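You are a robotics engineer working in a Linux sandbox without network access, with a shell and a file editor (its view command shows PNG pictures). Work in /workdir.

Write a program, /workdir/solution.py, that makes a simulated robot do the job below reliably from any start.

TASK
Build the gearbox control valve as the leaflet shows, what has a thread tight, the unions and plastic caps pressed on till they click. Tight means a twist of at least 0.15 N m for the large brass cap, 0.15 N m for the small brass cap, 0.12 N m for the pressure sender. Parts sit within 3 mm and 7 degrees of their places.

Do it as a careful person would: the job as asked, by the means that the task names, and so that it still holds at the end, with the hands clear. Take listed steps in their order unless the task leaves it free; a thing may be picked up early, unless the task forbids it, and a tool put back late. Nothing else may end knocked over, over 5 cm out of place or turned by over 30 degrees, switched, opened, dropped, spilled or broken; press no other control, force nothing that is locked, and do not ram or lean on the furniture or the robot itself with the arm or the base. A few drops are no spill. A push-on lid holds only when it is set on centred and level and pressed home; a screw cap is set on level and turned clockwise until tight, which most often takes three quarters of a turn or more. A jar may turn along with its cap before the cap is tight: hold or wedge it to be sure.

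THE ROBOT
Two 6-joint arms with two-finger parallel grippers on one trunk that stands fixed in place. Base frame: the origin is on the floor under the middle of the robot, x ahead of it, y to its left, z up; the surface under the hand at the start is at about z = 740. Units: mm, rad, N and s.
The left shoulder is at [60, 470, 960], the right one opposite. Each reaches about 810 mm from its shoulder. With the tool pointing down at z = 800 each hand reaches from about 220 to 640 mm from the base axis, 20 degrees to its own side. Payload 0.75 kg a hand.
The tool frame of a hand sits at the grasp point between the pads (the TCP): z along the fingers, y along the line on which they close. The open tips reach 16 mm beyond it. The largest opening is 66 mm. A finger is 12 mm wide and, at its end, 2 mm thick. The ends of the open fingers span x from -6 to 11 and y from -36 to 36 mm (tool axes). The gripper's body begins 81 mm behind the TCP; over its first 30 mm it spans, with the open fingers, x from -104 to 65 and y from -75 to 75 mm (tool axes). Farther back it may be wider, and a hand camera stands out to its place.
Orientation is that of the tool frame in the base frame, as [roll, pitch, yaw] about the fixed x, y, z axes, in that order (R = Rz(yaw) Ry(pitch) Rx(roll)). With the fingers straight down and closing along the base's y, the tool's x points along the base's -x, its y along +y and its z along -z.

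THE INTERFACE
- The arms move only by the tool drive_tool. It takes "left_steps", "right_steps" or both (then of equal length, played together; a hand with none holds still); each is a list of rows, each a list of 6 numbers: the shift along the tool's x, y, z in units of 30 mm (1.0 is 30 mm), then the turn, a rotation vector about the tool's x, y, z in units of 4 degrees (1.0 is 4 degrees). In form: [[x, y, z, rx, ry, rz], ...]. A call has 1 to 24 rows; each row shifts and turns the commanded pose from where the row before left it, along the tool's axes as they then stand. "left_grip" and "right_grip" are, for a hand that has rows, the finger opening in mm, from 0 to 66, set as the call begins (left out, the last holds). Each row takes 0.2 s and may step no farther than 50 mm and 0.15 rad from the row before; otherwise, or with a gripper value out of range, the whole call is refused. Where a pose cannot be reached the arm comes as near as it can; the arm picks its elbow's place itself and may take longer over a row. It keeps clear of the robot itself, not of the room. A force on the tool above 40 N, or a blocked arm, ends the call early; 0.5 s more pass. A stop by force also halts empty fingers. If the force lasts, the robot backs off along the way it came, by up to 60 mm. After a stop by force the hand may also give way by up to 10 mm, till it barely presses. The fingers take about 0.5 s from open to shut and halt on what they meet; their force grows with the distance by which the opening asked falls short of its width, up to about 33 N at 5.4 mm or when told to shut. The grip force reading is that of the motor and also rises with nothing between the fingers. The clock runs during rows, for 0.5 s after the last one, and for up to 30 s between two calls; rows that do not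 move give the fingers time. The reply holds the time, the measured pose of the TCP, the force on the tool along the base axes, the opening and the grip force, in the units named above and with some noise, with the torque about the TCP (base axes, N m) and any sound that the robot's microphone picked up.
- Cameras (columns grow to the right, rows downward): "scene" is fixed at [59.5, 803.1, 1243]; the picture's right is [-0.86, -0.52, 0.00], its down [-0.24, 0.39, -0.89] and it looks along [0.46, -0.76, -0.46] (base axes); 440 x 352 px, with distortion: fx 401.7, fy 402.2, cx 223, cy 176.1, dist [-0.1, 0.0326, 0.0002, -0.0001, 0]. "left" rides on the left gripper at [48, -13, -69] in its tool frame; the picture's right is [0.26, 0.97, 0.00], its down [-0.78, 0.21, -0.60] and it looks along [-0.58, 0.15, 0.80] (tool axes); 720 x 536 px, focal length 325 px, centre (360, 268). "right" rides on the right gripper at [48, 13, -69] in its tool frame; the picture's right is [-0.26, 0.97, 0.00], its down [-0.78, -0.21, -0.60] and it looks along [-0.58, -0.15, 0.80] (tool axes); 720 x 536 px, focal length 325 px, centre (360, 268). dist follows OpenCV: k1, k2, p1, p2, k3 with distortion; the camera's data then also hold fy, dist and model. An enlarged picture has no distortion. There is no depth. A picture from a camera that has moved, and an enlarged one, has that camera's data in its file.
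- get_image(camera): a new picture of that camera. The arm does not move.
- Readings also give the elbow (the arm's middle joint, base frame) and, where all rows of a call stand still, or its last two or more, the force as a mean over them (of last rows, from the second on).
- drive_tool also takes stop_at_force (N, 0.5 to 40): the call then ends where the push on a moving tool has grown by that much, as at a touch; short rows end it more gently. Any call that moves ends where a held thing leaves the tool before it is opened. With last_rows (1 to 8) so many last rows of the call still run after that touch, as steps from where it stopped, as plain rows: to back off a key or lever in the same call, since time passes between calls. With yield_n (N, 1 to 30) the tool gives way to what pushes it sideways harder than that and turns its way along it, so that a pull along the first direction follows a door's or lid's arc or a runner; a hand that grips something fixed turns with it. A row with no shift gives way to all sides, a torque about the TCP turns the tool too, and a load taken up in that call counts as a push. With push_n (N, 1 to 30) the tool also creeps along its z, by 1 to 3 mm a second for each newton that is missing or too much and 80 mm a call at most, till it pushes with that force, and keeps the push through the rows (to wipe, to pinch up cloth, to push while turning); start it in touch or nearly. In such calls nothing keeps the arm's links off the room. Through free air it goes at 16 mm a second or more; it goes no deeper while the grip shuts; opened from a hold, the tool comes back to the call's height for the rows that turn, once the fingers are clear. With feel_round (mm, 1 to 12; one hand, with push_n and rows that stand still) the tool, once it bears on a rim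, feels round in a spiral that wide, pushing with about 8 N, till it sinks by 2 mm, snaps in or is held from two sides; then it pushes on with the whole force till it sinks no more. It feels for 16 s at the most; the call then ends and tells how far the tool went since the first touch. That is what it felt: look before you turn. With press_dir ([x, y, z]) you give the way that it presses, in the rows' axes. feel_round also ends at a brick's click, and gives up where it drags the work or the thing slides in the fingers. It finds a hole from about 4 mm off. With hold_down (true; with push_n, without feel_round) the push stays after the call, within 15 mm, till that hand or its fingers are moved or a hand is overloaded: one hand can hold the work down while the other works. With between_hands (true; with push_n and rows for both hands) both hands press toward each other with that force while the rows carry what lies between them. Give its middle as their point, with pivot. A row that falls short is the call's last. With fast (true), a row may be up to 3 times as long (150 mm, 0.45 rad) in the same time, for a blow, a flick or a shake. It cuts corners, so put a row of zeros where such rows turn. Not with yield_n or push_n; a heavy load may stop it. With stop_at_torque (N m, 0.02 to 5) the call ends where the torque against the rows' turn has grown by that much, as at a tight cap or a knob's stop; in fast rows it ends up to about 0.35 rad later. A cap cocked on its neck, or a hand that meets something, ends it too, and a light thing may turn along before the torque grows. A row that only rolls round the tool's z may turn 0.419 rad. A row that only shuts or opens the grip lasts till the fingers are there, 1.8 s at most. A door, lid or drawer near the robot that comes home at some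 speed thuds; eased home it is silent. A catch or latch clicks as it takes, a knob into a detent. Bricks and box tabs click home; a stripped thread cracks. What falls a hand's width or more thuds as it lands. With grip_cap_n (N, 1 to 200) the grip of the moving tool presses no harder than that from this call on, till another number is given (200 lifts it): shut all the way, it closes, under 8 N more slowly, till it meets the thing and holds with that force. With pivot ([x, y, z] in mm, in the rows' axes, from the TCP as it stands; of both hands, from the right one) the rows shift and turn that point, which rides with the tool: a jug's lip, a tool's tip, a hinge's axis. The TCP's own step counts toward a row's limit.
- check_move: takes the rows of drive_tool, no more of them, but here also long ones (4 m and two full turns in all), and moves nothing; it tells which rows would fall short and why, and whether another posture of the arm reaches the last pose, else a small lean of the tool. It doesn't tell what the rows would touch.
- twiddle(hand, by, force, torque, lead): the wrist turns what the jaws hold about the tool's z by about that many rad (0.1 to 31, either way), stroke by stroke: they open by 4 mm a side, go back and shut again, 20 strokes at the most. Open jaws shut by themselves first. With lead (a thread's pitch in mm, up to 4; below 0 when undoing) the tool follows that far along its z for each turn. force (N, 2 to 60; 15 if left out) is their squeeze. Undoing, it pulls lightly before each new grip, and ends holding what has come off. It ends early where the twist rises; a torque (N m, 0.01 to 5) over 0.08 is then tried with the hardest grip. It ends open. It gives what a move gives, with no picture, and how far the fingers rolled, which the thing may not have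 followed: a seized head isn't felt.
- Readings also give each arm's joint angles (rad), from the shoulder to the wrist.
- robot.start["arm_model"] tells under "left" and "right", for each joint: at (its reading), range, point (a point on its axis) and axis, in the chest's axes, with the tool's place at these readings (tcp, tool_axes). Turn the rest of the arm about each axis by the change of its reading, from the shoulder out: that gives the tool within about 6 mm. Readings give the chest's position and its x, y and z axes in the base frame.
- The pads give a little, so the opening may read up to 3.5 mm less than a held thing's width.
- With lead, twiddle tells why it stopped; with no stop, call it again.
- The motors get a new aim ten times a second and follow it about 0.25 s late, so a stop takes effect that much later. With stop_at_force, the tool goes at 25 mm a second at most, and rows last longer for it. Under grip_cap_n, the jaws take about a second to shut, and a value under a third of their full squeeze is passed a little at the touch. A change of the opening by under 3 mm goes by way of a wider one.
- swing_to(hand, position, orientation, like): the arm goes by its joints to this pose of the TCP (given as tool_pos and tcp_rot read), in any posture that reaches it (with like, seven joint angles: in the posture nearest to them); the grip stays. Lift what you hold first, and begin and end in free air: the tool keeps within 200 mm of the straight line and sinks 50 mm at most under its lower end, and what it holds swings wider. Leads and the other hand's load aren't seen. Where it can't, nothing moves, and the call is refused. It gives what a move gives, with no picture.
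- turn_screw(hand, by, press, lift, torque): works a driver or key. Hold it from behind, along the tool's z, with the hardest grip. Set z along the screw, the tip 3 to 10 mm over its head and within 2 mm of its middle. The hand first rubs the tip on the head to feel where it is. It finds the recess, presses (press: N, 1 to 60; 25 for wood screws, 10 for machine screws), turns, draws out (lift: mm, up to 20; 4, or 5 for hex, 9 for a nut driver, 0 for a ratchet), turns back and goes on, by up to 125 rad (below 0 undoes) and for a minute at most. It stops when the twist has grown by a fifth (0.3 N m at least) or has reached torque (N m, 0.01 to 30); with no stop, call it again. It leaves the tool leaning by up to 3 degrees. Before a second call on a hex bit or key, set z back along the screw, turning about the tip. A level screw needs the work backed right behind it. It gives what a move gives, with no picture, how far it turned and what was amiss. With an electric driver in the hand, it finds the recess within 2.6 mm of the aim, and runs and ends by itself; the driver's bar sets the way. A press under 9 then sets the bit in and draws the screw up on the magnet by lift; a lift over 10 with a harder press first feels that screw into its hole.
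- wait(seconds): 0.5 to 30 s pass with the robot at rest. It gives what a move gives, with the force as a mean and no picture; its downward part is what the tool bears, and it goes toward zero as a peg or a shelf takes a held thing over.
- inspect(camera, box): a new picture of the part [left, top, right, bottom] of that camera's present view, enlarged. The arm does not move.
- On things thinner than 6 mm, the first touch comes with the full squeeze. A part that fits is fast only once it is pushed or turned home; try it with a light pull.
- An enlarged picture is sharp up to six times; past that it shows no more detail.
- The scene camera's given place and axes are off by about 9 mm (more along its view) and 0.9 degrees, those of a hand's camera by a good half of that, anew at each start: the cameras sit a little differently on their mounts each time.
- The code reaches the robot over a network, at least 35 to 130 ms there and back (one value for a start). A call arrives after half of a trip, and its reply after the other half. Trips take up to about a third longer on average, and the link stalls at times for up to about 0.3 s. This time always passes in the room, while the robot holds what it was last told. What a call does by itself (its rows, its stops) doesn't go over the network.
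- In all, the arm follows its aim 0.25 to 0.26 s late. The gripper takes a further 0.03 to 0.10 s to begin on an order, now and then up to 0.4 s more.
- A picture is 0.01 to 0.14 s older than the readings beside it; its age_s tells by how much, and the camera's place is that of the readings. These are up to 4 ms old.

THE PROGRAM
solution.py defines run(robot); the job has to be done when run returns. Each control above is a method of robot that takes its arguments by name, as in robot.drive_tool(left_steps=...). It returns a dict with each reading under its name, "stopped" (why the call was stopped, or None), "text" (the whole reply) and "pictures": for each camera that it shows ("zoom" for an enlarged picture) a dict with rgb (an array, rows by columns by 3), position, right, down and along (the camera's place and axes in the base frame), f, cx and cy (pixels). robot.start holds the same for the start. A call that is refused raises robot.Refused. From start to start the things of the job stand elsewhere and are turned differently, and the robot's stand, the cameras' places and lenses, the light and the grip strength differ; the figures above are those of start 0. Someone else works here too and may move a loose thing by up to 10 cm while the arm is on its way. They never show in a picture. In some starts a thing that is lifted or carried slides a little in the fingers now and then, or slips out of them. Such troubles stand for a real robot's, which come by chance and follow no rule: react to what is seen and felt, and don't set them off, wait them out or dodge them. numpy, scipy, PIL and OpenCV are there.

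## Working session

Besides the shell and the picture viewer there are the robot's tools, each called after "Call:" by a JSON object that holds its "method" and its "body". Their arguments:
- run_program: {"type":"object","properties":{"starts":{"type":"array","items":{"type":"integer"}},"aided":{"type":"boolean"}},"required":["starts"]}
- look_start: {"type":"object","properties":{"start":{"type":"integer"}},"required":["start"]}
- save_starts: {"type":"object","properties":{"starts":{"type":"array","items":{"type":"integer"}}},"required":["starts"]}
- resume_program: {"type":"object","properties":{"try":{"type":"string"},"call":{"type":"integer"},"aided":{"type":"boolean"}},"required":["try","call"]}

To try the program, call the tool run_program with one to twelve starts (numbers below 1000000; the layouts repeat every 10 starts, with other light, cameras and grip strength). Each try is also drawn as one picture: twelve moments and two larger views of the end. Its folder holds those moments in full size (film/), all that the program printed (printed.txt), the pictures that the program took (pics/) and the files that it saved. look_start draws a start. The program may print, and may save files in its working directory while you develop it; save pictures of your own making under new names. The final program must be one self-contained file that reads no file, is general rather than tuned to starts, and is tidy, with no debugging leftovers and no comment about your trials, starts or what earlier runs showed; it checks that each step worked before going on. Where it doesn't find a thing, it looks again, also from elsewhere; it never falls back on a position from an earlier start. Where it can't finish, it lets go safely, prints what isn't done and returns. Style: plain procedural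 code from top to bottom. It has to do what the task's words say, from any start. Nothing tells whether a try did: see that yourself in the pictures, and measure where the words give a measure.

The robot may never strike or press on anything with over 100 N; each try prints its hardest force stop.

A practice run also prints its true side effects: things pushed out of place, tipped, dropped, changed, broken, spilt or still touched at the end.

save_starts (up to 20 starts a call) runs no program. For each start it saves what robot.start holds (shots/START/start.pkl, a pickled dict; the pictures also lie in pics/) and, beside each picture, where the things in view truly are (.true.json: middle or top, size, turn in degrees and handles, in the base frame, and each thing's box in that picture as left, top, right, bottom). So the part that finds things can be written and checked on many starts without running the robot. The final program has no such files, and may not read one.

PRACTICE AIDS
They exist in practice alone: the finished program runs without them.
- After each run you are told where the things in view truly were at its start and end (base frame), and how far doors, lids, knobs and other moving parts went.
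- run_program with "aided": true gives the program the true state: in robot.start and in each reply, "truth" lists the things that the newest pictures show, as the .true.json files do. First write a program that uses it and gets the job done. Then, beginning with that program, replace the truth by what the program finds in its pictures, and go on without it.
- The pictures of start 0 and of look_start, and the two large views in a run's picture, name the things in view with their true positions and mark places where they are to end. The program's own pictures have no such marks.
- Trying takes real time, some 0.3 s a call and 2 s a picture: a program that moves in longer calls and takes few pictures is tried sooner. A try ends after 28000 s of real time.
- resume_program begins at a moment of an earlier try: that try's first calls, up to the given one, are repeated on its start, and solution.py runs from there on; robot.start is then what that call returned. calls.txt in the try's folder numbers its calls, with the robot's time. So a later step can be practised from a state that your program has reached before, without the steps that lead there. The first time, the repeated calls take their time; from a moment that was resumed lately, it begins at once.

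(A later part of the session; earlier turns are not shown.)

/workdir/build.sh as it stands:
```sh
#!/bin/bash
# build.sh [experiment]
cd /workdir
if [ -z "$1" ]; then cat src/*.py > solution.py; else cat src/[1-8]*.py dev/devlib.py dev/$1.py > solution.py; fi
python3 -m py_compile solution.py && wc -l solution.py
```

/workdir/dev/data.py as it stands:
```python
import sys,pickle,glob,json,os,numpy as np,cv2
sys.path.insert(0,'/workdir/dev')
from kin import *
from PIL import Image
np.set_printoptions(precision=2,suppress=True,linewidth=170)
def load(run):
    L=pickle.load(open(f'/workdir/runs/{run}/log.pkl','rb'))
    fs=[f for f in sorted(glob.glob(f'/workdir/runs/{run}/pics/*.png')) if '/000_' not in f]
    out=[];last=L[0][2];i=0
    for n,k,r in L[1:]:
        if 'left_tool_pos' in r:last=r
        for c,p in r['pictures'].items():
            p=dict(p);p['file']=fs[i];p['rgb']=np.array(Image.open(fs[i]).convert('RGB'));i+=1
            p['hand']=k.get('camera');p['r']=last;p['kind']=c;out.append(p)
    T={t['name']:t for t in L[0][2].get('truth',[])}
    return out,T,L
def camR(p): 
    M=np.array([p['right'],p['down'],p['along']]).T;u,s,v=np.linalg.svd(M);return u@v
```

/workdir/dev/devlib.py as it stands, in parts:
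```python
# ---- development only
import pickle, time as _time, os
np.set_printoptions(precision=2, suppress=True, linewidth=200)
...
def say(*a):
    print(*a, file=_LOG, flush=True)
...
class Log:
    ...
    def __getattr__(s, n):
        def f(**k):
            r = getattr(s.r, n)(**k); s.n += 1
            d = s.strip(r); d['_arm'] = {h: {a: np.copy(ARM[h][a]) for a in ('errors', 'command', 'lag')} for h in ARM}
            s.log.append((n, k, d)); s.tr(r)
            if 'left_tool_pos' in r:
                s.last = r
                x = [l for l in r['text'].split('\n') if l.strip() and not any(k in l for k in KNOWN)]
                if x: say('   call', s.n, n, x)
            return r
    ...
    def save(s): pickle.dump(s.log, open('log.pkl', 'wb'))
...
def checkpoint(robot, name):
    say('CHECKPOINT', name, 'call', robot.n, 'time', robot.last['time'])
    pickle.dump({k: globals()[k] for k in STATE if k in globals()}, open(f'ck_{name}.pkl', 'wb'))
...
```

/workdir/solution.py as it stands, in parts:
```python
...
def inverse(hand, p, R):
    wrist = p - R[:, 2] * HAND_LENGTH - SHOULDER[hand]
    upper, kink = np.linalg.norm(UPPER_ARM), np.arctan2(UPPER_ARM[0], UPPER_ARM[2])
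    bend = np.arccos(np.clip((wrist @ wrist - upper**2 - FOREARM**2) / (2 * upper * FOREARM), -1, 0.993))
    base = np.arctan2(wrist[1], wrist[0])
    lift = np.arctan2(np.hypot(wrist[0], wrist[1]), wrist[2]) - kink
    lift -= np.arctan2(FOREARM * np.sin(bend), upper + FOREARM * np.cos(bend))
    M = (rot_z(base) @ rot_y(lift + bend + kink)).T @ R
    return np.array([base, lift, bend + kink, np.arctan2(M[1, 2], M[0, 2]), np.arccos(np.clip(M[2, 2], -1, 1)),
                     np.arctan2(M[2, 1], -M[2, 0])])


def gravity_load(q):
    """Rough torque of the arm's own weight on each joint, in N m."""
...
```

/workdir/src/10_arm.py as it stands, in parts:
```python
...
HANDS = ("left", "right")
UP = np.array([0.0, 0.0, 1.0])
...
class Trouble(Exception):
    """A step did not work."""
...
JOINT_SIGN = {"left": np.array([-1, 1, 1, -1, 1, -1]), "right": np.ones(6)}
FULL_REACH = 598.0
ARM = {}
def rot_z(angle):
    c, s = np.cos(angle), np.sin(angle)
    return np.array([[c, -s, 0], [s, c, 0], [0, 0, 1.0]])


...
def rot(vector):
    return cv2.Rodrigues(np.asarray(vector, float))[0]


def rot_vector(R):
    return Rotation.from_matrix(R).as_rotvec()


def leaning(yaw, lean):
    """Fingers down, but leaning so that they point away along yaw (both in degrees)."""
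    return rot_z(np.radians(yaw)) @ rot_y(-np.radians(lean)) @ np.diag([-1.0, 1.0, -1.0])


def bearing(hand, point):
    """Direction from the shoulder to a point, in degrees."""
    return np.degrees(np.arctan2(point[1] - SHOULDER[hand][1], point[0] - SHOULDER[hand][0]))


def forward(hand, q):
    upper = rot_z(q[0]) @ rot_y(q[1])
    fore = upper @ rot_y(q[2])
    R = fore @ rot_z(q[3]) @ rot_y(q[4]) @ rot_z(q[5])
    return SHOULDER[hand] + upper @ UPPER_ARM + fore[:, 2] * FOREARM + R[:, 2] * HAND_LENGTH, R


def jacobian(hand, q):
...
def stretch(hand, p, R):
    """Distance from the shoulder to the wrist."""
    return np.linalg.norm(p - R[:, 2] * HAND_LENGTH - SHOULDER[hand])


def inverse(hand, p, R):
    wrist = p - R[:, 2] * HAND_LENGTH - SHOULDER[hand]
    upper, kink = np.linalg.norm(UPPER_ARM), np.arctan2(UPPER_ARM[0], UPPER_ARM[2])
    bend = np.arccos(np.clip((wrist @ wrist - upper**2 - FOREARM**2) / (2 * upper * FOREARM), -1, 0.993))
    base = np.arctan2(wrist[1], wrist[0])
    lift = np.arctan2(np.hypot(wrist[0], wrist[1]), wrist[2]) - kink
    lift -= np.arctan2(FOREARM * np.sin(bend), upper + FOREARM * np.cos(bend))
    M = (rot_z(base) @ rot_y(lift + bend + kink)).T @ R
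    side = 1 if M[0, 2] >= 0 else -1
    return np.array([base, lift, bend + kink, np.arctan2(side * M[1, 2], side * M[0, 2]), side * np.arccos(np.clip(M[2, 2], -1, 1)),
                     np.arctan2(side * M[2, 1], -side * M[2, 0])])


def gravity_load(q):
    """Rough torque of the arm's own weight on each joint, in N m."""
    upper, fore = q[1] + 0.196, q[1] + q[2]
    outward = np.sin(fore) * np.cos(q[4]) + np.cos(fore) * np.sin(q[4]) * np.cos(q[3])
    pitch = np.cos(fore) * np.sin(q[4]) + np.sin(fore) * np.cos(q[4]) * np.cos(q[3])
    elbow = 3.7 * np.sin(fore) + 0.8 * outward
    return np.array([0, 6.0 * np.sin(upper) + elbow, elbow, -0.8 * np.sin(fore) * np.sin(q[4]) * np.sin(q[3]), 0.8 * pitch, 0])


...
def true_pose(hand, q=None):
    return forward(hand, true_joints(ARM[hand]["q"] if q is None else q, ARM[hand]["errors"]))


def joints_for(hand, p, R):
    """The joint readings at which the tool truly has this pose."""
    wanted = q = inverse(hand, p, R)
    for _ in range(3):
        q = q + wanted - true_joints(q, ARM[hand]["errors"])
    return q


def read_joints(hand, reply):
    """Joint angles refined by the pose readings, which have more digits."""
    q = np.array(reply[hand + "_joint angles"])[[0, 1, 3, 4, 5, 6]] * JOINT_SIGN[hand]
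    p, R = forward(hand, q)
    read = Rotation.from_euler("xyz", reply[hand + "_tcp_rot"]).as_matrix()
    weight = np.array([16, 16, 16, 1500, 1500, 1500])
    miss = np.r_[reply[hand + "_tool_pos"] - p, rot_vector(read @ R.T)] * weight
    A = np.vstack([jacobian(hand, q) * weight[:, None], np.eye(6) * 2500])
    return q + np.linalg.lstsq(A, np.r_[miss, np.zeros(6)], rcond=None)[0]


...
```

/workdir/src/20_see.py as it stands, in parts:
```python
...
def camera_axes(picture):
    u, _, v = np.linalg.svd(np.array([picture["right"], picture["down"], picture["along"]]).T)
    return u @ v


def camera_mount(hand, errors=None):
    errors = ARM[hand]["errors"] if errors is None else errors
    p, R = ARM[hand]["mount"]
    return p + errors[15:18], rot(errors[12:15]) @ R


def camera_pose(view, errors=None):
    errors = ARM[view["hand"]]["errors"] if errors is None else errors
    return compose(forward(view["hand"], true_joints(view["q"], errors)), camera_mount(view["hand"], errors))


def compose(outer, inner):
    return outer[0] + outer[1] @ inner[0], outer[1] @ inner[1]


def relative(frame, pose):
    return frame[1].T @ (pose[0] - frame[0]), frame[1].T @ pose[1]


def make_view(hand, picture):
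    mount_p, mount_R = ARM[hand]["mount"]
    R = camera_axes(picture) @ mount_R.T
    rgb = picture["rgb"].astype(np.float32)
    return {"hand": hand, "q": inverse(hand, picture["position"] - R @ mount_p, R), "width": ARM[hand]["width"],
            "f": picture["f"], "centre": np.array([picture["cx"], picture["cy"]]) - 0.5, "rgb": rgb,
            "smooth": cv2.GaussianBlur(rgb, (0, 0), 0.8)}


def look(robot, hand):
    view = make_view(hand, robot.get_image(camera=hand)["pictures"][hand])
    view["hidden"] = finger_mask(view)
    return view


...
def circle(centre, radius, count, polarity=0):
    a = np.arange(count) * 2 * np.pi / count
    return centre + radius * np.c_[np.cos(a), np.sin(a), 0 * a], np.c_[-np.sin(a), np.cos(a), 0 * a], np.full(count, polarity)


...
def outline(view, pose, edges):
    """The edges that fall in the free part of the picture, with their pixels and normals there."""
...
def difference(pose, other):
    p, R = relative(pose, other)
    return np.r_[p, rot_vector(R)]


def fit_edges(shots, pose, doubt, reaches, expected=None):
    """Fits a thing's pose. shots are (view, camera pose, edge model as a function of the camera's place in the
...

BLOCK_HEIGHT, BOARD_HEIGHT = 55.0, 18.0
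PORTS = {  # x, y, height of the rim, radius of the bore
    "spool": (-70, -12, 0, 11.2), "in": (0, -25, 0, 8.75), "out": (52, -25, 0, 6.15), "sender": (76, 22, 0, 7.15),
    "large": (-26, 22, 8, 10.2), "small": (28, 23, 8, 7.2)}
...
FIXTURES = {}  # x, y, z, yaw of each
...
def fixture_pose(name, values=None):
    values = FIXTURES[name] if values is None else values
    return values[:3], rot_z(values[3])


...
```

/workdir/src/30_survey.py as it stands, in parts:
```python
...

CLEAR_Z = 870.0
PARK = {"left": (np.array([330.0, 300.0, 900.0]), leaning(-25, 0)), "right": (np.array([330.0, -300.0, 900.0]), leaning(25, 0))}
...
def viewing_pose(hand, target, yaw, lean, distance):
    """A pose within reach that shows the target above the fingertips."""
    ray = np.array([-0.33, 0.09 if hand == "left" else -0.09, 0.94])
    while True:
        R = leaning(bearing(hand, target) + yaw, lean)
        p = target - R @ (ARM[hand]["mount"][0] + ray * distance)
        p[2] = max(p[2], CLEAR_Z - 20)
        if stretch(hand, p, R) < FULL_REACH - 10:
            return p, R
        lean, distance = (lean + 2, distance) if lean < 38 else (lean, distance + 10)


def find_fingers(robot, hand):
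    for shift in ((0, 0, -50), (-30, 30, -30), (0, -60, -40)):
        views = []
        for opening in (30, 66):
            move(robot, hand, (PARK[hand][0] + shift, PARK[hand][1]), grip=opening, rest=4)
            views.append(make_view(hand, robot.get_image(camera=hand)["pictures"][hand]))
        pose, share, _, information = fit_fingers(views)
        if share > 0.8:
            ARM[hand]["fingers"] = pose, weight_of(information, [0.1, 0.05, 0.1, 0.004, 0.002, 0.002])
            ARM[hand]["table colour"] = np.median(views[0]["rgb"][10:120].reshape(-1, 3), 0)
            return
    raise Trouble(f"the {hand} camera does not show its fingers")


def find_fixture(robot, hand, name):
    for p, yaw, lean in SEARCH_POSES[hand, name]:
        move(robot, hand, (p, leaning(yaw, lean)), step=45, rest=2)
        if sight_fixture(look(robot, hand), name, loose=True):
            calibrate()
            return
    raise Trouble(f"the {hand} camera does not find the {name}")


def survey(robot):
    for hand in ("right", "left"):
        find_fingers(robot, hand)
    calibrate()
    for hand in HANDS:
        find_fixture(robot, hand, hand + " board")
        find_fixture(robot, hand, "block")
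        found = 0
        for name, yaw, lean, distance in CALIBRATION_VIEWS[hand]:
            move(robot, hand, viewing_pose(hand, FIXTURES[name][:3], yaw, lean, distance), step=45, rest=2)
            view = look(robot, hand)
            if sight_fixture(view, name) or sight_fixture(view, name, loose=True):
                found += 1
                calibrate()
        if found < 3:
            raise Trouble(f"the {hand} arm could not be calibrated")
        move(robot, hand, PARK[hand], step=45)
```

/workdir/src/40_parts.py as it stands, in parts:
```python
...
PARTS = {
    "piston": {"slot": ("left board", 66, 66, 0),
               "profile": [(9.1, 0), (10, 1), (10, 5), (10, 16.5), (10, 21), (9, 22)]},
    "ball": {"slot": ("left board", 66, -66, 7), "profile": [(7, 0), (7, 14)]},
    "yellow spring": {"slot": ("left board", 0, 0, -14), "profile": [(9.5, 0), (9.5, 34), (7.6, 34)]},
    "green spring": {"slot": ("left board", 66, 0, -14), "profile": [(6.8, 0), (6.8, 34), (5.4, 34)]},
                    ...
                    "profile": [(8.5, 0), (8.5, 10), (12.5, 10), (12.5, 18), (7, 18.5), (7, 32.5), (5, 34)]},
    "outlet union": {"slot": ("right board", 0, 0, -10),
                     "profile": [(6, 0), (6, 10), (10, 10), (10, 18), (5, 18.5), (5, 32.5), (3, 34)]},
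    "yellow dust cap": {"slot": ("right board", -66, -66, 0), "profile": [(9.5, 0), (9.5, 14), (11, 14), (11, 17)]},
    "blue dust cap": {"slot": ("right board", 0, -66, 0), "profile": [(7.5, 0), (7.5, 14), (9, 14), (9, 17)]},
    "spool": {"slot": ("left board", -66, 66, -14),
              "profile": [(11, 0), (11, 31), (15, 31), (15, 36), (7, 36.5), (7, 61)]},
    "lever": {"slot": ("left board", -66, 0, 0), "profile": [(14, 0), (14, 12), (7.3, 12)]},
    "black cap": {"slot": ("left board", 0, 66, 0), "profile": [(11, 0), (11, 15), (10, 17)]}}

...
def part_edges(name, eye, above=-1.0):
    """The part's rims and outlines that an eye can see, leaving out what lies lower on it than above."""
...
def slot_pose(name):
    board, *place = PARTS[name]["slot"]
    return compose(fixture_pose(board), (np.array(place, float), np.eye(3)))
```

```bash
cd /workdir && python3 - <<'E'
s=open('src/10_arm.py').read()
old=s[s.index("    side = 1 if M[0, 2] >= 0"):s.index("def gravity_load")]
new='''    return np.array([base, lift, bend + kink, np.arctan2(M[1, 2], M[0, 2]), np.arccos(np.clip(M[2, 2], -1, 1)),
                     np.arctan2(M[2, 1], -M[2, 0])])


'''
s=s.replace(old,new)
s=s[:s.index("def read_joints")]+'''def refined_joints(hand, q, pose, trust):
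    """Joint angles near q that agree with a read pose, which has more digits."""
    p, R = forward(hand, q)
    weight = np.array([16, 16, 16, 1500, 1500, 1500])
    miss = np.r_[pose[0] - p, rot_vector(pose[1] @ R.T)] * weight
    A = np.vstack([jacobian(hand, q) * weight[:, None], np.eye(6) * trust])
    return q + np.linalg.lstsq(A, np.r_[miss, np.zeros(6)], rcond=None)[0]


def note_readings(reply):
    for hand in HANDS:
        q = np.array(reply[hand + "_joint angles"])[[0, 1, 3, 4, 5, 6]] * JOINT_SIGN[hand]
        pose = np.array(reply[hand + "_tool_pos"]), Rotation.from_euler("xyz", reply[hand + "_tcp_rot"]).as_matrix()
        ARM[hand].update(q=refined_joints(hand, q, pose, 2500), width=reply[hand + "_width"])


def awkwardness(hand, p, R):
    """Above 0 where the arm is overstretched or its wrist nearly straight or twisted far round."""
    q = inverse(hand, p, R)
    return max((stretch(hand, p, R) - FULL_REACH) / 50, 0.33 - q[4], abs(q[3]) - 2.0, abs(q[5]) - 2.7)


# ---------------------------------------------------------------- moving

def begin_arms(start):
    for hand in HANDS:
        p, R = forward(hand, np.array(start["arm_model"][hand]["at"])[[0, 1, 3, 4, 5, 6]] * JOINT_SIGN[hand])
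        picture = start["pictures"][hand]
        ARM[hand] = {"errors": np.zeros(18), "command": (p, R), "heading": np.zeros(6),
                     "mount": (R.T @ (picture["position"] - p), R.T @ camera_axes(picture))}
    note_readings(start)


def joint_lag(q, heading):
    """Friction keeps each joint behind its command, by an amount that depends on the way it is going."""
    load = gravity_load(q)[1]
    lag = -heading * np.array([2.5, 0, 5.5, 1.5, 2.5, 2.5])
    lag[1] = 1.5 * load - 19 if heading[1] > 0 else 4.2 * load - 2
    return lag / 1000


def drive(robot, hand, rows, grip=None, **options):
    if grip is not None:
        options[hand + "_grip"] = float(np.clip(grip, 0, 66))
    for first in range(0, len(rows), 24):
        reply = robot.drive_tool(**{hand + "_steps": rows[first:first + 24]}, **options)
        note_readings(reply)
        if reply["stopped"]:
            break
    if reply["stopped"] or "push_n" in options:
        arm = ARM[hand]
        arm["command"] = forward(hand, arm["q"] - joint_lag(arm["q"], arm["heading"]))
    return reply


def send(robot, hand, commands, rest=1, **options):
    """Drives through a list of commanded poses."""
    p, R = ARM[hand]["command"]
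    rows = []
    for p_next, R_next in commands:
        turn = rot_vector(R.T @ R_next)
        parts = int(max(np.linalg.norm(p_next - p) / 48, np.linalg.norm(turn) / 0.14)) + 1
        shift = (p_next - p) / parts
        for _ in range(parts):
            rows.append((R.T @ shift / 30).tolist() + (np.degrees(turn) / parts / 4).tolist())
            R = R @ rot(turn / parts)
        p = p_next
    ARM[hand]["command"] = p, R
    return drive(robot, hand, rows + [[0.0] * 6] * rest, **options)


def follow(robot, hand, path, free=True, **options):
    """Moves through a list of joint readings. In free air, what is missed at the end corrects the next move."""
    arm = ARM[hand]
    last, commands = arm["q"].copy(), []
    for q in path:
        moves = np.abs(q - last) > np.array([0.5, 1.5, 2, 3, 3, 3]) / 1000
        arm["heading"] = np.where(moves, np.sign(q - last), arm["heading"])
        last[moves] = q[moves]
        commands.append(forward(hand, q - joint_lag(q, arm["heading"])))
    reply = send(robot, hand, commands, **options)
    if free:
        if reply["stopped"]:
            raise Trouble(f"the {hand} arm was stopped: {reply['stopped']}")
        (p, R), (p_meant, R_meant) = forward(hand, arm["q"]), forward(hand, path[-1])
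        arm["command"] = arm["command"][0] + 0.7 * (p - p_meant), rot(0.6 * rot_vector(R @ R_meant.T)) @ arm["command"][1]
    return reply


def line(hand, start, end, step=20.0):
    turn = rot_vector(start[1].T @ end[1])
    count = int(max(np.linalg.norm(end[0] - start[0]) / step, np.linalg.norm(turn) / 0.09)) + 1
    return [joints_for(hand, start[0] + (end[0] - start[0]) * k / count, start[1] @ rot(turn * k / count)) for k in range(1, count + 1)]


def move(robot, hand, pose, step=20.0, **options):
    """A straight line to a true pose."""
    return follow(robot, hand, line(hand, true_pose(hand), pose, step), **options)


def travel(robot, hand, pose, height=0.0, **options):
    """A long way to a true pose: up to a height, across by turning the joints evenly, and down."""
    start = true_pose(hand)
    first, last = [(np.r_[p[:2], max(p[2], height)], R) for p, R in (start, pose)]
    path = line(hand, start, first) if first[0][2] > start[0][2] + 3 else [ARM[hand]["q"]]
    q_first, q_last = path[-1], joints_for(hand, *last)
    count = int(max(np.linalg.norm(last[0] - first[0]) / 36, np.abs(q_last - q_first).max() / 0.11)) + 2
    for share in np.linspace(0, 1, count + 1)[1:]:
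        p, R = true_pose(hand, q_first + (q_last - q_first) * share)
        path.append(joints_for(hand, np.r_[p[:2], max(p[2], min(first[0][2], last[0][2]))], R))
    if last[0][2] > pose[0][2]:
        path += line(hand, last, pose)
    return follow(robot, hand, path, **options)


def settle(robot, hand, pose, point=np.zeros(3), within=0.7, tries=5):
    """Nudges the tool till a point of it (in the tool's frame) is where it would be in this pose."""
    for _ in range(tries):
        p, R = true_pose(hand)
        miss = p + R @ point - pose[0] - pose[1] @ point
        if np.hypot(miss[0], miss[1]) < within and abs(miss[2]) < 2 * within:
            break
        follow(robot, hand, [joints_for(hand, *pose)])
'''
s=s.replace("FULL_REACH = 598.0","FULL_REACH = 592.0")
open('src/10_arm.py','w').write(s)

s=open('src/20_see.py').read()
s=s.replace('''"q": inverse(hand, picture["position"] - R @ mount_p, R), "width"''','''"q": refined_joints(hand, ARM[hand]["q"], (picture["position"] - R @ mount_p, R), 200), "width"''')
s=s.replace("BLOCK_HEIGHT, BOARD_HEIGHT = 55.0","BLOCK_HEIGHT, BOARD_HEIGHT = 56.0")
open('src/20_see.py','w').write(s)

s=open('src/30_survey.py').read()
s=s.replace('''move(robot, hand, (PARK[hand][0] + shift, PARK[hand][1]), grip=opening, rest=4)''','''travel(robot, hand, (PARK[hand][0] + shift, PARK[hand][1]), grip=opening, rest=4)''')
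s=s.replace("move(robot, hand, (p, leaning(yaw, lean)), step=45, rest=2)","travel(robot, hand, (np.array(p, float), leaning(yaw, lean)), rest=2)")
s=s.replace("move(robot, hand, viewing_pose(hand, FIXTURES[name][:3], yaw, lean, distance), step=45, rest=2)","travel(robot, hand, viewing_pose(hand, FIXTURES[name][:3], yaw, lean, distance), CLEAR_Z, rest=2)")
s=s.replace("move(robot, hand, PARK[hand], step=45)","travel(robot, hand, PARK[hand])")
s=s.replace('''    while True:
        R = leaning(bearing(hand, target) + yaw, lean)
        p = target - R @ (ARM[hand]["mount"][0] + ray * distance)
        p[2] = max(p[2], CLEAR_Z - 20)
        if stretch(hand, p, R) < FULL_REACH - 10:
            return p, R
        lean, distance = (lean + 2, distance) if lean < 38 else (lean, distance + 10)
''','''    choices = []
    for other_lean in range(0, 42, 2):
        for farther in range(0, 200, 20):
            R = leaning(bearing(hand, target) + yaw, other_lean)
            p = target - R @ (ARM[hand]["mount"][0] + ray * (distance + farther))
            p[2] = max(p[2], CLEAR_Z)
            choices.append((1000 * max(awkwardness(hand, p, R), 0) + abs(other_lean - lean) + farther / 2, (p, R)))
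    return min(choices, key=lambda choice: choice[0])[1]
''').replace("CLEAR_Z = 870.0","CLEAR_Z = 875.0")
open('src/30_survey.py','w').write(s)
s=open('dev/devlib.py').read()
s=s.replace("{a: np.copy(ARM[h][a]) for a in ('errors', 'command', 'lag')}","{a: copy.deepcopy(ARM[h][a]) for a in ('errors', 'command', 'heading', 'q')}").replace("import pickle,","import copy, pickle,")
open('dev/devlib.py','w').write(s)
E
cd dev && cat > reach.py <<'E'
from off import *
import json
N={'piston':('bronze piston','large'),'ball':('steel ball','small'),'ysp':('yellow spring','large'),'gsp':('green spring','small'),'str':('oil strainer','in'),'spool':('selector spool','spool'),'lever':('red selector lever','spool'),'bcap':('black lever cap','spool')}
def ok(h,p,yaw,lean,zs):return max(awkwardness(h,np.r_[p[:2],z],leaning(bearing(h,p)+yaw,lean)) for z in zs)<=0
for s in range(10):
    T={}
    for f in glob.glob(f'/workdir/shots/{s}/pics/*.true.json'):
        t=json.load(open(f));t=t if isinstance(t,list) else t['things'];T.update({x['name']:x for x in t})
    b=T['valve block'];lean={};o=''
    for port,(x,y,z,r) in PORTS.items():
        p=np.array(b['centre'])+rot_z(np.radians(b['yaw']))@[x,y,0]
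        f=lambda h,ys:next((l for l in range(0,60) if all(ok(h,p,y,l,(820,860)) for y in ys)),99)
        lean[port]=f('left',[0]);o+=f"{port} {lean[port]}"+(f"/{f('left',[-30,30])}" if port in('large','small','sender') else '')+f"(R{f('right',[0])}) "
    o+='| '
    for k,(n,port) in N.items():
        if n not in T:continue
        p=np.array(T[n]['centre']);l=max(lean[port],10)
        o+=f"{k} {next((y for y in range(0,90,5) if ok('left',p,-y,l,(780,860))),99)} "
    o+='| R '+' '.join(str(next((l for l in range(0,60) if ok('right',np.array(T[n]['centre']),0,l,(780,830))),99)) for n in('large brass cap','small brass cap','pressure sender','brass inlet union') if n in T)
    print(s,o)
E
python3 reach.py
```

```text
0 spool 0(R99) in 0(R42) out 0(R26) sender 9/10(R25) large 0/0(R99) small 3/3(R39) | piston 0 ball 0 ysp 0 gsp 0 str 0 spool 0 lever 0 bcap 0 | R 13 0 0 1
1 spool 0(R99) in 0(R53) out 0(R34) sender 11/13(R30) large 6/6(R99) small 8/10(R46) | piston 0 ball 0 ysp 0 gsp 0 str 0 spool 0 lever 0 bcap 0 | R 18 5 0 6
2 spool 0(R99) in 0(R49) out 0(R31) sender 9/11(R24) large 7/7(R99) small 8/9(R39) | piston 0 ball 0 ysp 0 gsp 0 str 0 spool 0 lever 0 bcap 0 | R 13 2 0 0
3 spool 0(R99) in 0(R34) out 3(R23) sender 16/19(R29) large 0/0(R53) small 6/6(R39) | piston 0 ball 0 ysp 0 gsp 0 str 0 spool 0 lever 0 bcap 0 | R 14 3 0 0
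4 spool 0(R99) in 6(R53) out 14(R37) sender 30/35(R41) large 14/16(R99) small 22/26(R99) | piston 0 ball 30 ysp 0 gsp 15 str 0 spool 0 lever 0 bcap 0 | R 22 12 4 7
5 spool 0(R99) in 0(R39) out 2(R27) sender 16/19(R34) large 0/0(R99) small 6/6(R45) | piston 0 ball 0 ysp 0 gsp 0 str 0 spool 0 lever 0 bcap 0 | R 18 7 0 3
6 spool 0(R99) in 4(R47) out 17(R39) sender 29/35(R52) large 4/4(R99) small 17/20(R99) | piston 0 ball 10 ysp 0 gsp 0 str 0 spool 0 lever 0 bcap 0 | R 17 4 0 4
7 spool 5(R99) in 12(R33) out 21(R20) sender 36/44(R23) large 19/22(R50) small 28/33(R35) | piston 0 ysp 0 gsp 0 str 0 spool 0 lever 0 bcap 0 | R 14 3 0 0
8 spool 8(R99) in 12(R54) out 19(R37) sender 35/42(R39) large 21/25(R99) small 28/33(R55) | piston 0 ball 30 ysp 0 gsp 25 str 0 spool 0 lever 0 bcap 0 | R 19 8 0 4
9 spool 0(R99) in 6(R99) out 17(R42) sender 31/38(R52) large 10/12(R99) small 21/25(R99) | piston 0 ball 15 ysp 0 gsp 0 str 0 spool 0 lever 0 bcap 0 | R 17 6 0 3
```

```bash
cd /workdir && python3 - <<'E'
s=open('src/40_parts.py').read()
import re
G={'piston':17,'ball':8.5,'yellow spring':27,'green spring':27,'large brass cap':14,'small brass cap':14,'pressure sender':26,'strainer':23,'inlet union':27.5,'outlet union':27.5,'yellow dust cap':15.5,'blue dust cap':15.5,'spool':50,'lever':10,'black cap':11}
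W={'piston':20,'ball':14,'yellow spring':19,'green spring':14,'large brass cap':32,'small brass cap':25,'pressure sender':20,'strainer':17,'inlet union':14,'outlet union':10,'yellow dust cap':22,'blue dust cap':18,'spool':14,'lever':28,'black cap':22}
for n in G:
    s=s.replace(f'    "{n}": {{"slot"',f'    "{n}": {{"grip": ({G[n]}, {W[n]}), "slot"')
s=s.replace("(11, 31), (15, 31), (15, 36), (7, 36.5)","(11, 31), (15, 31), (15, 36), (7, 36.8)")
open('src/40_parts.py','w').write(s)
E
cat > src/50_handle.py <<'E'


# ---------------------------------------------------------------- handling

PAD = np.array([2.5, 0.0, 11.0])


def raised(pose, height):
    return pose[0] + height * UP, pose[1]


def inverted(pose):
    return relative(pose, (np.zeros(3), np.eye(3)))


def grip_pose(name, foot, yaw, lean):
    R = leaning(yaw, lean)
    return foot + PARTS[name]["grip"][0] * UP - R @ PAD, R


def port_pose(port):
    return compose(fixture_pose("block"), (np.array(PORTS[port][:3], float), np.eye(3)))


def hold_still(robot, hand, rows, **options):
    return drive(robot, hand, [[0.0] * 6] * rows, **options)
E
cat >> dev/devlib.py <<'E'
TN = {'piston': 'bronze piston', 'ball': 'steel ball', 'strainer': 'oil strainer', 'inlet union': 'brass inlet union', 'outlet union': 'steel outlet union', 'spool': 'selector spool', 'lever': 'red selector lever', 'black cap': 'black lever cap'}
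def truth(robot, name):
    t = robot.truth.get(TN.get(name, name))
    if not t: return None
    b = robot.truth['valve block']; c = rot_z(np.radians(b['yaw'])).T @ (np.array(t['centre']) - b['centre'])
    return f"truth {name} c {t['centre']} inblock {c[:2].round(1)} z {t['foot_top_z']} yaw {t['yaw']} tilt {t['tilt']}"
def dd(a, b):
    d = difference(a, b); return np.r_[d[:3], np.degrees(d[3:])]
def state(robot, hand, tag='', ref=None):
    r = robot.last; p, R = true_pose(hand)
    say(tag, 't', r['time'], 'p', p if ref is None else p - ref[0], '' if ref is None else np.degrees(rot_vector(R @ ref[1].T)), 'F', r.get(hand + '_mean force', r[hand + '_wrist_force']), 'T', r[hand + '_wrist_torque'], 'w', r[hand + '_width'], r[hand + '_grasp_force'], r['stopped'] or '')
def snap(view, pose, edges, fname, k=2):
    from PIL import Image
    im = cv2.resize((255 * (view['rgb'] / 255)**.7).astype('u1'), None, fx=k, fy=k, interpolation=cv2.INTER_CUBIC)
    for u in outline(view, pose, edges)[1]: cv2.circle(im, tuple(((u + .5) * k * 16 - 8).astype(int).tolist()), 14, (255, 0, 255), -1, cv2.LINE_AA, 4)
    Image.fromarray(im[::-1, ::-1]).save(fname)
E
cat > dev/e7.py <<'E'
def least_lean(h, foot, name):
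    return next(l for l in range(10, 50) if max(awkwardness(h, *raised(grip_pose(name, foot, bearing(h, foot), l), z)) for z in (0, 25)) <= 0)
def pick(robot, h, name, lean, pose=None, yaw=None):
    pose = slot_pose(name) if pose is None else pose
    if yaw is None: yaw = next(bearing(h, pose[0]) + y for y in (0, -15, -30, -45, -60) if max(awkwardness(h, *raised(grip_pose(name, pose[0], bearing(h, pose[0]) + y, lean), z)) for z in (0, 60)) <= 0)
    g = grip_pose(name, pose[0], yaw, lean); w = PARTS[name]['grip'][1]
    travel(robot, h, raised(g, 30), CLEAR_Z, grip=w + 16, rest=2); state(robot, h, 'hover', raised(g, 30))
    v = look(robot, h); ab = 758 - pose[0][2] - .5 if pose[0][2] > 742 else -1
    f = fit_edges([(v, camera_pose(v), lambda e: part_edges(name, e, ab))], pose, [3, 3, .7, .01, .01, .05], (10, 6, 3, 2))
    say(name, 'seen', dd(pose, f[0]), f[1:3]); pose = f[0]
    g = grip_pose(name, pose[0], yaw, lean)
    move(robot, h, raised(g, 6)); state(robot, h, 'near', raised(g, 6)); move(robot, h, g); state(robot, h, 'down', g)
    settle(robot, h, g, PAD); state(robot, h, 'settled', g)
    hold_still(robot, h, 4, grip=0); state(robot, h, 'shut', g)
    held = relative(true_pose(h), pose); say('held', held[0])
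    move(robot, h, raised(true_pose(h), 45), rest=2); state(robot, h, 'lifted')
    return inhand(robot, h, name, held, 'a')
def inhand(robot, h, name, held, tag):
    v = look(robot, h); cam = camera_mount(h)
    f = fit_edges([(v, cam, lambda e: part_edges(name, e))], held, [2, 2, 2, .05, .05, .05], (10, 6, 3, 2))
    say(name, 'in hand', dd(held, f[0]), f[1:3], 'grip y', (f[0][0] + f[0][1][:, 2] * PARTS[name]['grip'][0]), truth(robot, name))
    snap(v, relative(cam, f[0]), part_edges(name, relative(f[0], cam)[0]), f'hand_{name.replace(" ", "_")}_{tag}.png')
    robot.view = v
    return f[0]
def aim(h, held, mouth, yaw):
    R0 = leaning(yaw, 20); axis = held[1][:, 2]; lean = np.degrees(np.arctan2(-axis[0], -axis[2])); R = leaning(yaw, lean)
    a = R @ axis; R = rot(np.cross(a, UP)) @ R
    return mouth - R @ held[0], R
def over(robot, h, name, held, mouth, yaw=None):
    yaw = bearing(h, mouth) if yaw is None else yaw
    t = aim(h, held, mouth, yaw)
    travel(robot, h, raised(t, 22), CLEAR_Z + 10, rest=2); state(robot, h, 'over', raised(t, 22))
    held = inhand(robot, h, name, held, 'b'); v = robot.view
    f = fit_edges([(v, camera_pose(v), block_edges)], fixture_pose('block'), [2, 2, 2, .01, .01, .01], (6, 3, 2))
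    local = relative(fixture_pose('block'), (mouth, np.eye(3))); say('block seen', compose(f[0], local)[0] - mouth, f[1:3])
    t = aim(h, held, mouth, yaw)
    move(robot, h, raised(t, 9)); move(robot, h, raised(t, 4)); settle(robot, h, raised(t, 4), held[0]); state(robot, h, 'ready', t)
    return t, held
def main(robot):
    begin_arms(robot.start); survey(robot); checkpoint(robot, 'survey')
    for n in FIXTURES: say(n, FIXTURES[n])
    h = 'left'
    for name, port in (('piston', 'large'), ('ball', 'small'), ('yellow spring', 'large'), ('green spring', 'small')):
        mouth = port_pose(port)[0]; lean = least_lean(h, mouth, name); say('=====', name, 'lean', lean)
        held = pick(robot, h, name, lean)
        t, held = over(robot, h, name, held, mouth)
        checkpoint(robot, name.replace(' ', '_'))
        down = ARM[h]['command'][1].T @ -UP
        hold_still(robot, h, 2, push_n=4, feel_round=3, press_dir=down.tolist()); state(robot, h, 'felt', t)
        hold_still(robot, h, 3); state(robot, h, 'rest', t)
        look(robot, h); say(truth(robot, name))
        hold_still(robot, h, 3, grip=PARTS[name]['grip'][1] + 8); state(robot, h, 'open', t)
        move(robot, h, raised(t, 25)); state(robot, h, 'up', raised(t, 25))
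        look(robot, h); say(truth(robot, name))
    travel(robot, h, PARK[h], CLEAR_Z); checkpoint(robot, 'springs')
E
./build.sh e7
```

```text
870 solution.py
```

Call:
{"method": "run_program", "body": {"starts": [0,8], "aided": true}}

```text
start 0: the program ran to its end; ended at 267 s after 127 calls; force stops 0; side effects: none; picture: runs/011_start0/film.png
truly, at the start (base frame, mm): valve block middle [495.0, 118.0, 774.0], turned -105.0 degrees; selector spool middle [579.0, 439.0, 774.0], turned -100.0 degrees; red selector lever middle [487.0, 455.0, 764.0], turned -100.0 degrees; bronze piston middle [556.0, 309.0, 769.0], turned -100.0 degrees; steel ball middle [426.0, 332.0, 772.0], turned -100.0 degrees; yellow spring middle [503.0, 385.0, 761.0], turned -100.0 degrees; green spring middle [491.0, 320.0, 761.0], turned -100.0 degrees; oil strainer middle [438.0, 397.0, 772.0], turned -100.0 degrees; large brass cap middle [576.0, -106.0, 770.0], turned -101.0 degrees; small brass cap middle [564.0, -171.0, 770.0], turned -101.0 degrees; pressure sender middle [552.0, -236.0, 768.0], turned -101.0 degrees; brass inlet union middle [512.0, -94.0, 765.0], turned -101.0 degrees; steel outlet union middle [499.0, -159.0, 765.0], turned -101.0 degrees; yellow dust cap middle [447.0, -82.0, 767.0], turned -101.0 degrees; blue dust cap middle [435.0, -147.0, 767.0], turned -101.0 degrees; black lever cap middle [568.0, 374.0, 766.0], turned -100.0 degrees
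truly, at the end (base frame, mm): valve block middle [495.0, 118.0, 774.0], turned -105.0 degrees; selector spool middle [578.0, 439.0, 774.0], turned -101.0 degrees; red selector lever middle [485.0, 456.0, 764.0], turned -101.0 degrees; bronze piston middle [523.0, 140.0, 810.0], turned -154.0 degrees; yellow spring middle [493.0, 158.0, 805.0], turned 174.0 degrees; green spring middle [510.0, 85.0, 798.0], turned -122.0 degrees; oil strainer middle [436.0, 399.0, 772.0], turned -101.0 degrees; large brass cap middle [576.0, -106.0, 770.0], turned -101.0 degrees; small brass cap middle [564.0, -171.0, 770.0], turned -101.0 degrees; pressure sender middle [552.0, -236.0, 768.0], turned -101.0 degrees; brass inlet union middle [512.0, -94.0, 765.0], turned -101.0 degrees; steel outlet union middle [499.0, -159.0, 765.0], turned -101.0 degrees; yellow dust cap middle [447.0, -82.0, 767.0], turned -101.0 degrees; blue dust cap middle [435.0, -147.0, 767.0], turned -101.0 degrees; black lever cap middle [565.0, 374.0, 766.0], turned -101.0 degrees; valve parts board middle [500.0, 386.0, 753.0], turned -101.0 degrees

start 8: the program ran to its end; ended at 302 s after 142 calls; force stops 0; side effects: none; picture: runs/011_start8/film.png
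truly, at the start (base frame, mm): valve block middle [582.0, 89.0, 774.0], turned -101.0 degrees; selector spool middle [576.0, 439.0, 774.0], turned -92.0 degrees; red selector lever middle [482.0, 442.0, 764.0], turned -92.0 degrees; bronze piston middle [571.0, 307.0, 769.0], turned -92.0 degrees; steel ball middle [440.0, 311.0, 772.0], turned -92.0 degrees; yellow spring middle [508.0, 375.0, 761.0], turned -92.0 degrees; green spring middle [505.0, 309.0, 761.0], turned -92.0 degrees; oil strainer middle [442.0, 377.0, 772.0], turned -92.0 degrees; large brass cap middle [591.0, -93.0, 770.0], turned -91.0 degrees; small brass cap middle [590.0, -159.0, 770.0], turned -91.0 degrees; pressure sender middle [590.0, -225.0, 768.0], turned -91.0 degrees; brass inlet union middle [525.0, -93.0, 765.0], turned -91.0 degrees; steel outlet union middle [524.0, -159.0, 765.0], turned -91.0 degrees; yellow dust cap middle [459.0, -92.0, 767.0], turned -91.0 degrees; blue dust cap middle [458.0, -158.0, 767.0], turned -91.0 degrees; black lever cap middle [574.0, 373.0, 766.0], turned -92.0 degrees
truly, at the end (base frame, mm): valve block middle [582.0, 89.0, 774.0], turned -101.0 degrees; selector spool middle [572.0, 439.0, 774.0], turned -92.0 degrees; red selector lever middle [478.0, 442.0, 764.0], turned -92.0 degrees; yellow spring middle [608.0, 110.0, 798.0], turned -100.0 degrees; green spring middle [599.0, 57.0, 798.0], turned -102.0 degrees; oil strainer middle [437.0, 378.0, 772.0], turned -92.0 degrees; large brass cap middle [591.0, -93.0, 770.0], turned -91.0 degrees; small brass cap middle [590.0, -159.0, 770.0], turned -91.0 degrees; pressure sender middle [590.0, -225.0, 768.0], turned -91.0 degrees; brass inlet union middle [525.0, -93.0, 765.0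], turned -91.0 degrees; steel outlet union middle [524.0, -159.0, 765.0], turned -91.0 degrees; yellow dust cap middle [459.0, -92.0, 767.0], turned -91.0 degrees; blue dust cap middle [458.0, -158.0, 767.0], turned -91.0 degrees; black lever cap middle [569.0, 374.0, 766.0], turned -92.0 degrees; valve parts board middle [503.0, 375.0, 753.0], turned -92.0 degrees; orange towel middle [530.0, -391.0, 761.0]
```

```bash
cd /workdir; cut -c1-330 runs/011_start0/dev.txt
```

```text
CHECKPOINT survey call 46 time 118.0
left board [502.26 391.27 757.63  -1.74]
block [496.72 123.52 796.11  -1.83]
right board [ 503.91 -153.75  757.74   -1.75]
===== piston lean 10
hover t 121.5 p [ 0.49 -1.65  3.12] [-0.15 -0.2  -0.32] F [1.67, -0.65, 2.34] T [0.07, 0.16, -0.01] w 36.0 0.0 
piston seen [-0.14  0.95 -0.34  0.12  0.11  0.05] (0.6287128712871287, 127)
near t 122.9 p [ 0.36 -0.12 -0.36] [-0.04  0.2  -0.02] F [-0.3, 0.0, 3.1] T [0.06, 0.15, 0.01] w 36.0 0.1 
down t 124.0 p [ 1.02 -0.51  1.64] [-0.08 -0.01  0.21] F [2.3, -0.4, 2.5] T [0.02, 0.14, 0.01] w 36.0 0.1 
settled t 125.0 p [-0.46 -0.07 -1.03] [-0.06 -0.09 -0.  ] F [1.5, 0.1, 1.0] T [0.09, 0.14, -0.01] w 36.0 0.1 
shut t 126.6 p [-0.32 -0.28 -1.54] [-0.06 -0.24 -0.28] F [2.12, -0.28, 6.2] T [0.06, 0.18, 0.03] w 18.5 33.0 
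held [ 5.08  0.35 26.25]
lifted t 128.3 p [554.56 314.17 824.45]  F [-0.8, 0.32, -4.21] T [0.0, -0.15, -0.01] w 18.5 33.1 
piston in hand [ 0.34  0.43 -0.08 -0.99 -0.15  0.  ] (0.8629032258064516, 107) grip y [1.36 0.13 9.73] truth piston c [554.0, 308.0, 809.0] inblock [-198.8    7.8] z [798.0, 820.0] yaw -101.0 tilt 0
over t 133.2 p [2.36 0.67 2.98] [ 0.1  -0.64  0.14] F [1.36, -1.45, 2.06] T [0.12, 0.06, -0.02] w 18.5 33.1 
piston in hand [ 0.02  0.03 -0.09 -0.09 -0.05 -0.  ] (0.8709677419354839, 108) grip y [1.32 0.13 9.83] truth piston c [525.0, 138.0, 840.0] inblock [-27.1  23.8] z [828.0, 851.0] yaw -118.0 tilt 1
block seen [ 0.17  0.13 -0.29] (0.9090909090909091, 180)
ready t 138.7 p [0.11 0.07 3.75] [-0.13 -0.09  0.06] F [2.4, -1.2, -4.4] T [-0.13, -0.11, 0.02] w 18.5 32.6 
CHECKPOINT piston call 60 time 138.7
   call 61 drive_tool ['the left tool went since the first touch: [-8.1, -1.7, -0.4]']
felt t 152.9 p [-1.22 -6.78 -1.08] [-2.17 -2.76 -0.28] F [0.46, -0.24, 5.5] T [-0.08, -0.09, 0.03] w 18.2 32.9 
rest t 154.2 p [-1.34 -6.69 -1.1 ] [-2.21 -2.71 -0.24] F [5.03, -4.86, 5.9] T [-0.05, -0.09, 0.04] w 18.2 32.5 
truth piston c [521.0, 131.0, 814.0] inblock [-19.3  21.7] z [803.0, 825.0] yaw -116.0 tilt 0
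open t 155.6 p [-2.74 -3.73 -3.7 ] [-1.82 -2.25 -0.27] F [2.58, -2.33, 2.04] T [-0.06, -0.13, -0.01] w 28.3 0.0 
up t 156.8 p [ -6.06   5.94 -11.47] [ 1.17  1.51 -0.04] F [-5.1, 4.1, -2.4] T [-0.13, -0.07, 0.02] w 28.3 0.1 
truth piston c [524.0, 141.0, 809.0] inblock [-29.7  22.1] z [792.0, 827.0] yaw -145.0 tilt 50
===== ball lean 10
hover t 161.1 p [ -4.05   2.01 -10.44] [0.7  1.68 0.04] F [1.27, -0.9, 2.75] T [0.06, 0.14, -0.01] w 30.3 0.1 
ball seen [ 0.86  1.42 -0.27 -0.01  0.    0.  ] (1.0, 48)
near t 162.2 p [-1.25  1.24 -2.97] [0.26 0.56 0.02] F [1.4, -0.4, 2.6] T [0.03, 0.16, -0.01] w 30.3 0.1 
down t 163.3 p [-2.3   0.75 -1.51] [0.39 0.82 0.01] F [-0.3, 1.0, 2.2] T [0.01, 0.2, 0.01] w 30.3 0.2 
settled t 165.4 p [-0.03 -0.49 -0.73] [-0.   -0.01  0.09] F [4.9, -1.5, -4.0] T [-0.03, 0.02, 0.04] w 30.3 0.0 
shut t 167.1 p [ 0.1  -0.29 -0.05] [ 0.15 -0.14  0.2 ] F [3.6, -0.84, -0.55] T [-0.02, -0.05, 0.01] w 12.5 33.3 
held [ 4.19  0.18 19.29]
lifted t 168.7 p [426.79 336.51 828.17]  F [-0.36, 0.99, -4.65] T [-0.07, -0.11, 0.01] w 12.5 33.2 
ball in hand [ 0.16  0.45  0.34 -0.11  0.04 -0.  ] (0.9583333333333334, 23) grip y [ 2.16  0.13 10.67] truth ball c [425.0, 332.0, 816.0] inblock [-188.6 -123. ] z [809.0, 823.0] yaw -100.0 tilt 0
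over t 174.3 p [ 2.37 -0.18  3.54] [ 0.14 -0.53 -0.02] F [1.98, -1.39, 2.47] T [0.05, 0.13, 0.01] w 12.5 32.5 
ball in hand [-0.04  0.63 -0.99 -0.16 -0.01 -0.  ] (1.0, 25) grip y [ 1.71  0.28 11.76] truth ball c [511.0, 85.0, 836.0] inblock [27.7 24. ] z [829.0, 843.0] yaw -121.0 tilt 1
block seen [ 0.13 -0.18  0.08] (0.7469135802469136, 121)
ready t 178.7 p [0.19 0.33 3.44] [ 0.24 -0.15 -0.1 ] F [2.6, -1.3, 2.7] T [0.12, 0.08, 0.02] w 12.5 32.9 
CHECKPOINT ball call 80 time 178.7
   call 81 drive_tool ['the left tool went since the first touch: [-1.4, -3.4, -0.6]']
felt t 196.5 p [-0.45 -3.98 -3.06] [0.07 0.09 0.18] F [0.05, 0.92, 6.5] T [0.04, 0.06, 0.01] w 12.5 32.9 
rest t 197.7 p [-0.38 -4.06 -3.05] [0.06 0.07 0.18] F [-7.64, 8.03, 7.57] T [0.03, 0.05, -0.03] w 12.5 32.9 
truth ball c [508.0, 82.0, 808.0] inblock [31.4 21.9] z [801.0, 815.0] yaw -120.0 tilt 0
open t 199.3 p [-2.61 -7.65 -4.42] [-0.07  0.12 -0.04] F [-5.06, 4.25, 6.91] T [0.18, 0.16, 0.09] w 22.0 0.0 
up t 200.6 p [-2.04 -2.01 -8.52] [0.18 0.6  0.12] F [-1.3, 0.5, -3.0] T [-0.1, -0.11, 0.02] w 22.1 0.0 
truth ball c [509.0, 85.0, 774.0] inblock [28.3 22.1] z [764.0, 784.0] yaw -98.0 tilt 22
===== yellow spring lean 10
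hover t 205.0 p [ 1.34 -1.36  0.19] [-0.7  -0.22 -0.1 ] F [1.23, -0.33, 2.12] T [0.04, 0.18, 0.01] w 35.0 0.1 
yellow spring seen [ 0.09  0.39 -0.33 -0.08 -0.38  0.  ] (0.8387096774193549, 104)
near t 206.4 p [-0.07 -1.   -0.3 ] [-0.07 -0.11 -0.02] F [1.8, -0.7, 3.6] T [0.01, 0.15, 0.01] w 35.0 0.1 
down t 207.5 p [-0.02  0.04 -0.03] [-0.43 -0.02  0.36] F [2.5, -1.3, 2.8] T [0.03, 0.15, -0.02] w 35.0 0.0 
settled t 207.5 p [-0.02  0.04 -0.03] [-0.43 -0.02  0.36] F [2.5, -1.3, 2.8] T [0.03, 0.15, -0.02] w 35.0 0.0 
shut t 209.1 p [ 0.29  0.91 -0.56] [-0.15 -0.19  0.3 ] F [1.63, -0.38, 3.45] T [0.01, 0.18, -0.02] w 17.9 32.8 
held [ 7.36 -0.87 36.99]
lifted t 210.8 p [500.94 393.22 821.36]  F [-0.67, 0.2, -4.46] T [-0.06, -0.19, 0.03] w 17.9 33.4 
yellow spring in hand [-0.8   1.34  0.2   1.56  0.63  0.02] (0.7727272727272727, 85) grip y [ 1.91 -0.24 10.35] truth yellow spring c [501.0, 387.0, 801.0] inblock [-261.4  -63.8] z [784.0, 818.0] yaw -100.0 tilt 2
over t 215.9 p [ 0.98 -1.11  2.54] [ 0.19 -0.45 -0.07] F [1.65, -0.95, 2.51] T [0.08, 0.13, -0.02] w 17.9 32.7 
yellow spring in hand [ 0.03  0.31 -0.71 -0.37 -0.77  0.  ] (0.8073394495412844, 88) grip y [ 1.54  0.09 11.13] truth yellow spring c [524.0, 137.0, 845.0] inblock [-25.9  23.1] z [828.0, 862.0] yaw -126.0 tilt 1
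block seen [ 0.33  0.2  -0.7 ] (0.8365384615384616, 174)
ready t 224.6 p [-1.04  0.03  4.43] [0.09 0.09 0.05] F [-2.9, 2.0, 25.3] T [0.12, -0.1, -0.04] w 17.6 33.1 
CHECKPOINT yellow_spring call 102 time 224.6
   call 103 drive_tool ['the left tool went since the first touch: [-9.4, 0.1, -0.2]']
felt t 230.8 p [-10.49   0.43   4.58] [3.52 4.31 0.98] F [-1.62, 2.1, 10.23] T [0.01, -0.18, 0.0] w 17.6 32.7 
rest t 232.1 p [-11.81  -1.03   4.86] [3.42 4.45 0.87] F [-4.81, 4.16, 1.01] T [-0.04, -0.14, 0.01] w 17.6 32.7 
truth yellow spring c [511.0, 137.0, 839.0] inblock [-22.5  10.5] z [821.0, 857.0] yaw -139.0 tilt 8
open t 233.7 p [-12.28  -1.81   4.52] [3.23 4.61 0.72] F [0.5, 0.16, 0.84] T [0.07, 0.13, -0.01] w 26.5 0.0 
up t 234.9 p [-4.68 -3.21  0.02] [-0.07  0.21 -0.61] F [8.0, -5.7, -1.4] T [0.08, 0.09, -0.05] w 26.5 0.1 
truth yellow spring c [493.0, 158.0, 805.0] inblock [-38.1 -12.3] z [793.0, 816.0] yaw 174.0 tilt 90
===== green spring lean 10
hover t 238.5 p [ 0.28 -2.61  1.03] [-0.53  0.27 -0.27] F [1.24, -0.8, 2.57] T [0.07, 0.13, -0.01] w 29.6 0.1 
green spring seen [-0.05  0.69 -1.35 -0.14 -0.27 -0.  ] (0.8557692307692307, 89)
near t 240.0 p [ 0.18 -0.66  0.89] [-0.3   0.15  0.11] F [1.8, -0.7, 2.9] T [0.01, 0.16, 0.03] w 29.6 0.0 
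down t 241.0 p [ 0.67 -0.32  0.51] [-0.04 -0.02  0.13] F [2.0, 0.7, 2.5] T [0.03, 0.18, -0.01] w 29.6 0.0 
settled t 242.1 p [-0.04 -0.5  -0.71] [ 0.24 -0.13 -0.23] F [1.2, -0.2, 1.8] T [0.01, 0.16, 0.01] w 29.6 0.1 
shut t 243.7 p [ 0.06 -0.77 -0.89] [ 0.01 -0.14 -0.28] F [1.26, 0.2, 5.63] T [0.07, 0.17, -0.01] w 12.1 32.9 
held [ 7.42  0.67 36.64]
lifted t 245.3 p [490.16 326.08 821.94]  F [-0.01, 0.39, -4.11] T [0.04, -0.02, -0.05] w 12.1 33.0 
green spring in hand [ 0.5   1.68 -2.17 -1.85 -0.22  0.  ] (0.7926829268292683, 65) grip y [ 0.47  0.82 12.67] truth green spring c [488.0, 321.0, 803.0] inblock [-194.3  -59.3] z [786.0, 820.0] yaw -99.0 tilt 1
over t 250.4 p [1.18 1.69 1.75] [-0.05 -0.55  0.08] F [0.66, -0.5, 2.24] T [0.07, 0.13, 0.0] w 12.1 33.3 
green spring in hand [-0.05  0.29 -0.71 -0.94  0.09  0.01] (0.8, 68) grip y [-0.09  0.93 13.53] truth green spring c [508.0, 88.0, 847.0] inblock [25.6 20.3] z [829.0, 864.0] yaw -120.0 tilt 4
block seen [0.33 0.13 0.01] (0.7701149425287356, 134)
ready t 253.6 p [0.18 0.07 3.21] [ 0.32 -0.03  0.06] F [0.6, -0.4, 1.9] T [0.15, 0.11, -0.01] w 12.1 33.6 
CHECKPOINT green_spring call 120 time 253.6
   call 121 drive_tool ['the left tool went since the first touch: [2.7, -1.3, -18.2]', 'stopped in row 2 (left hand): it sank and bears again, or is held from two sides; the commanded pose is now the measured one']
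felt t 259.6 p [  2.95  -1.17 -21.83] [-0.75 -0.71  0.14] F [3.29, -2.65, 4.34] T [-0.09, -0.04, 0.01] w 12.1 33.1 stopped in row 2 (left hand): it sank and bears again, or is held from two sides; the commanded pose is now the measured one
rest t 260.8 p [  2.88  -1.28 -21.8 ] [-0.74 -0.69  0.14] F [-3.28, 1.82, -0.15] T [-0.08, -0.08, 0.02] w 12.1 33.1 
truth green spring c [509.0, 86.0, 802.0] inblock [27.3 21.8] z [785.0, 820.0] yaw -120.0 tilt 5
open t 262.4 p [  3.04  -1.33 -21.71] [-0.74 -0.69  0.14] F [-2.78, 2.18, -0.27] T [-0.06, -0.05, -0.01] w 21.9 0.2 
up t 263.9 p [-0.12 -1.44  5.63] [-0.63 -0.41 -0.09] F [0.3, 0.7, -4.5] T [-0.07, -0.16, 0.0] w 21.9 0.1 
truth green spring c [510.0, 85.0, 798.0] inblock [28. 23.] z [781.0, 815.0] yaw -122.0 tilt 2
CHECKPOINT springs call 127 time 267.3
```

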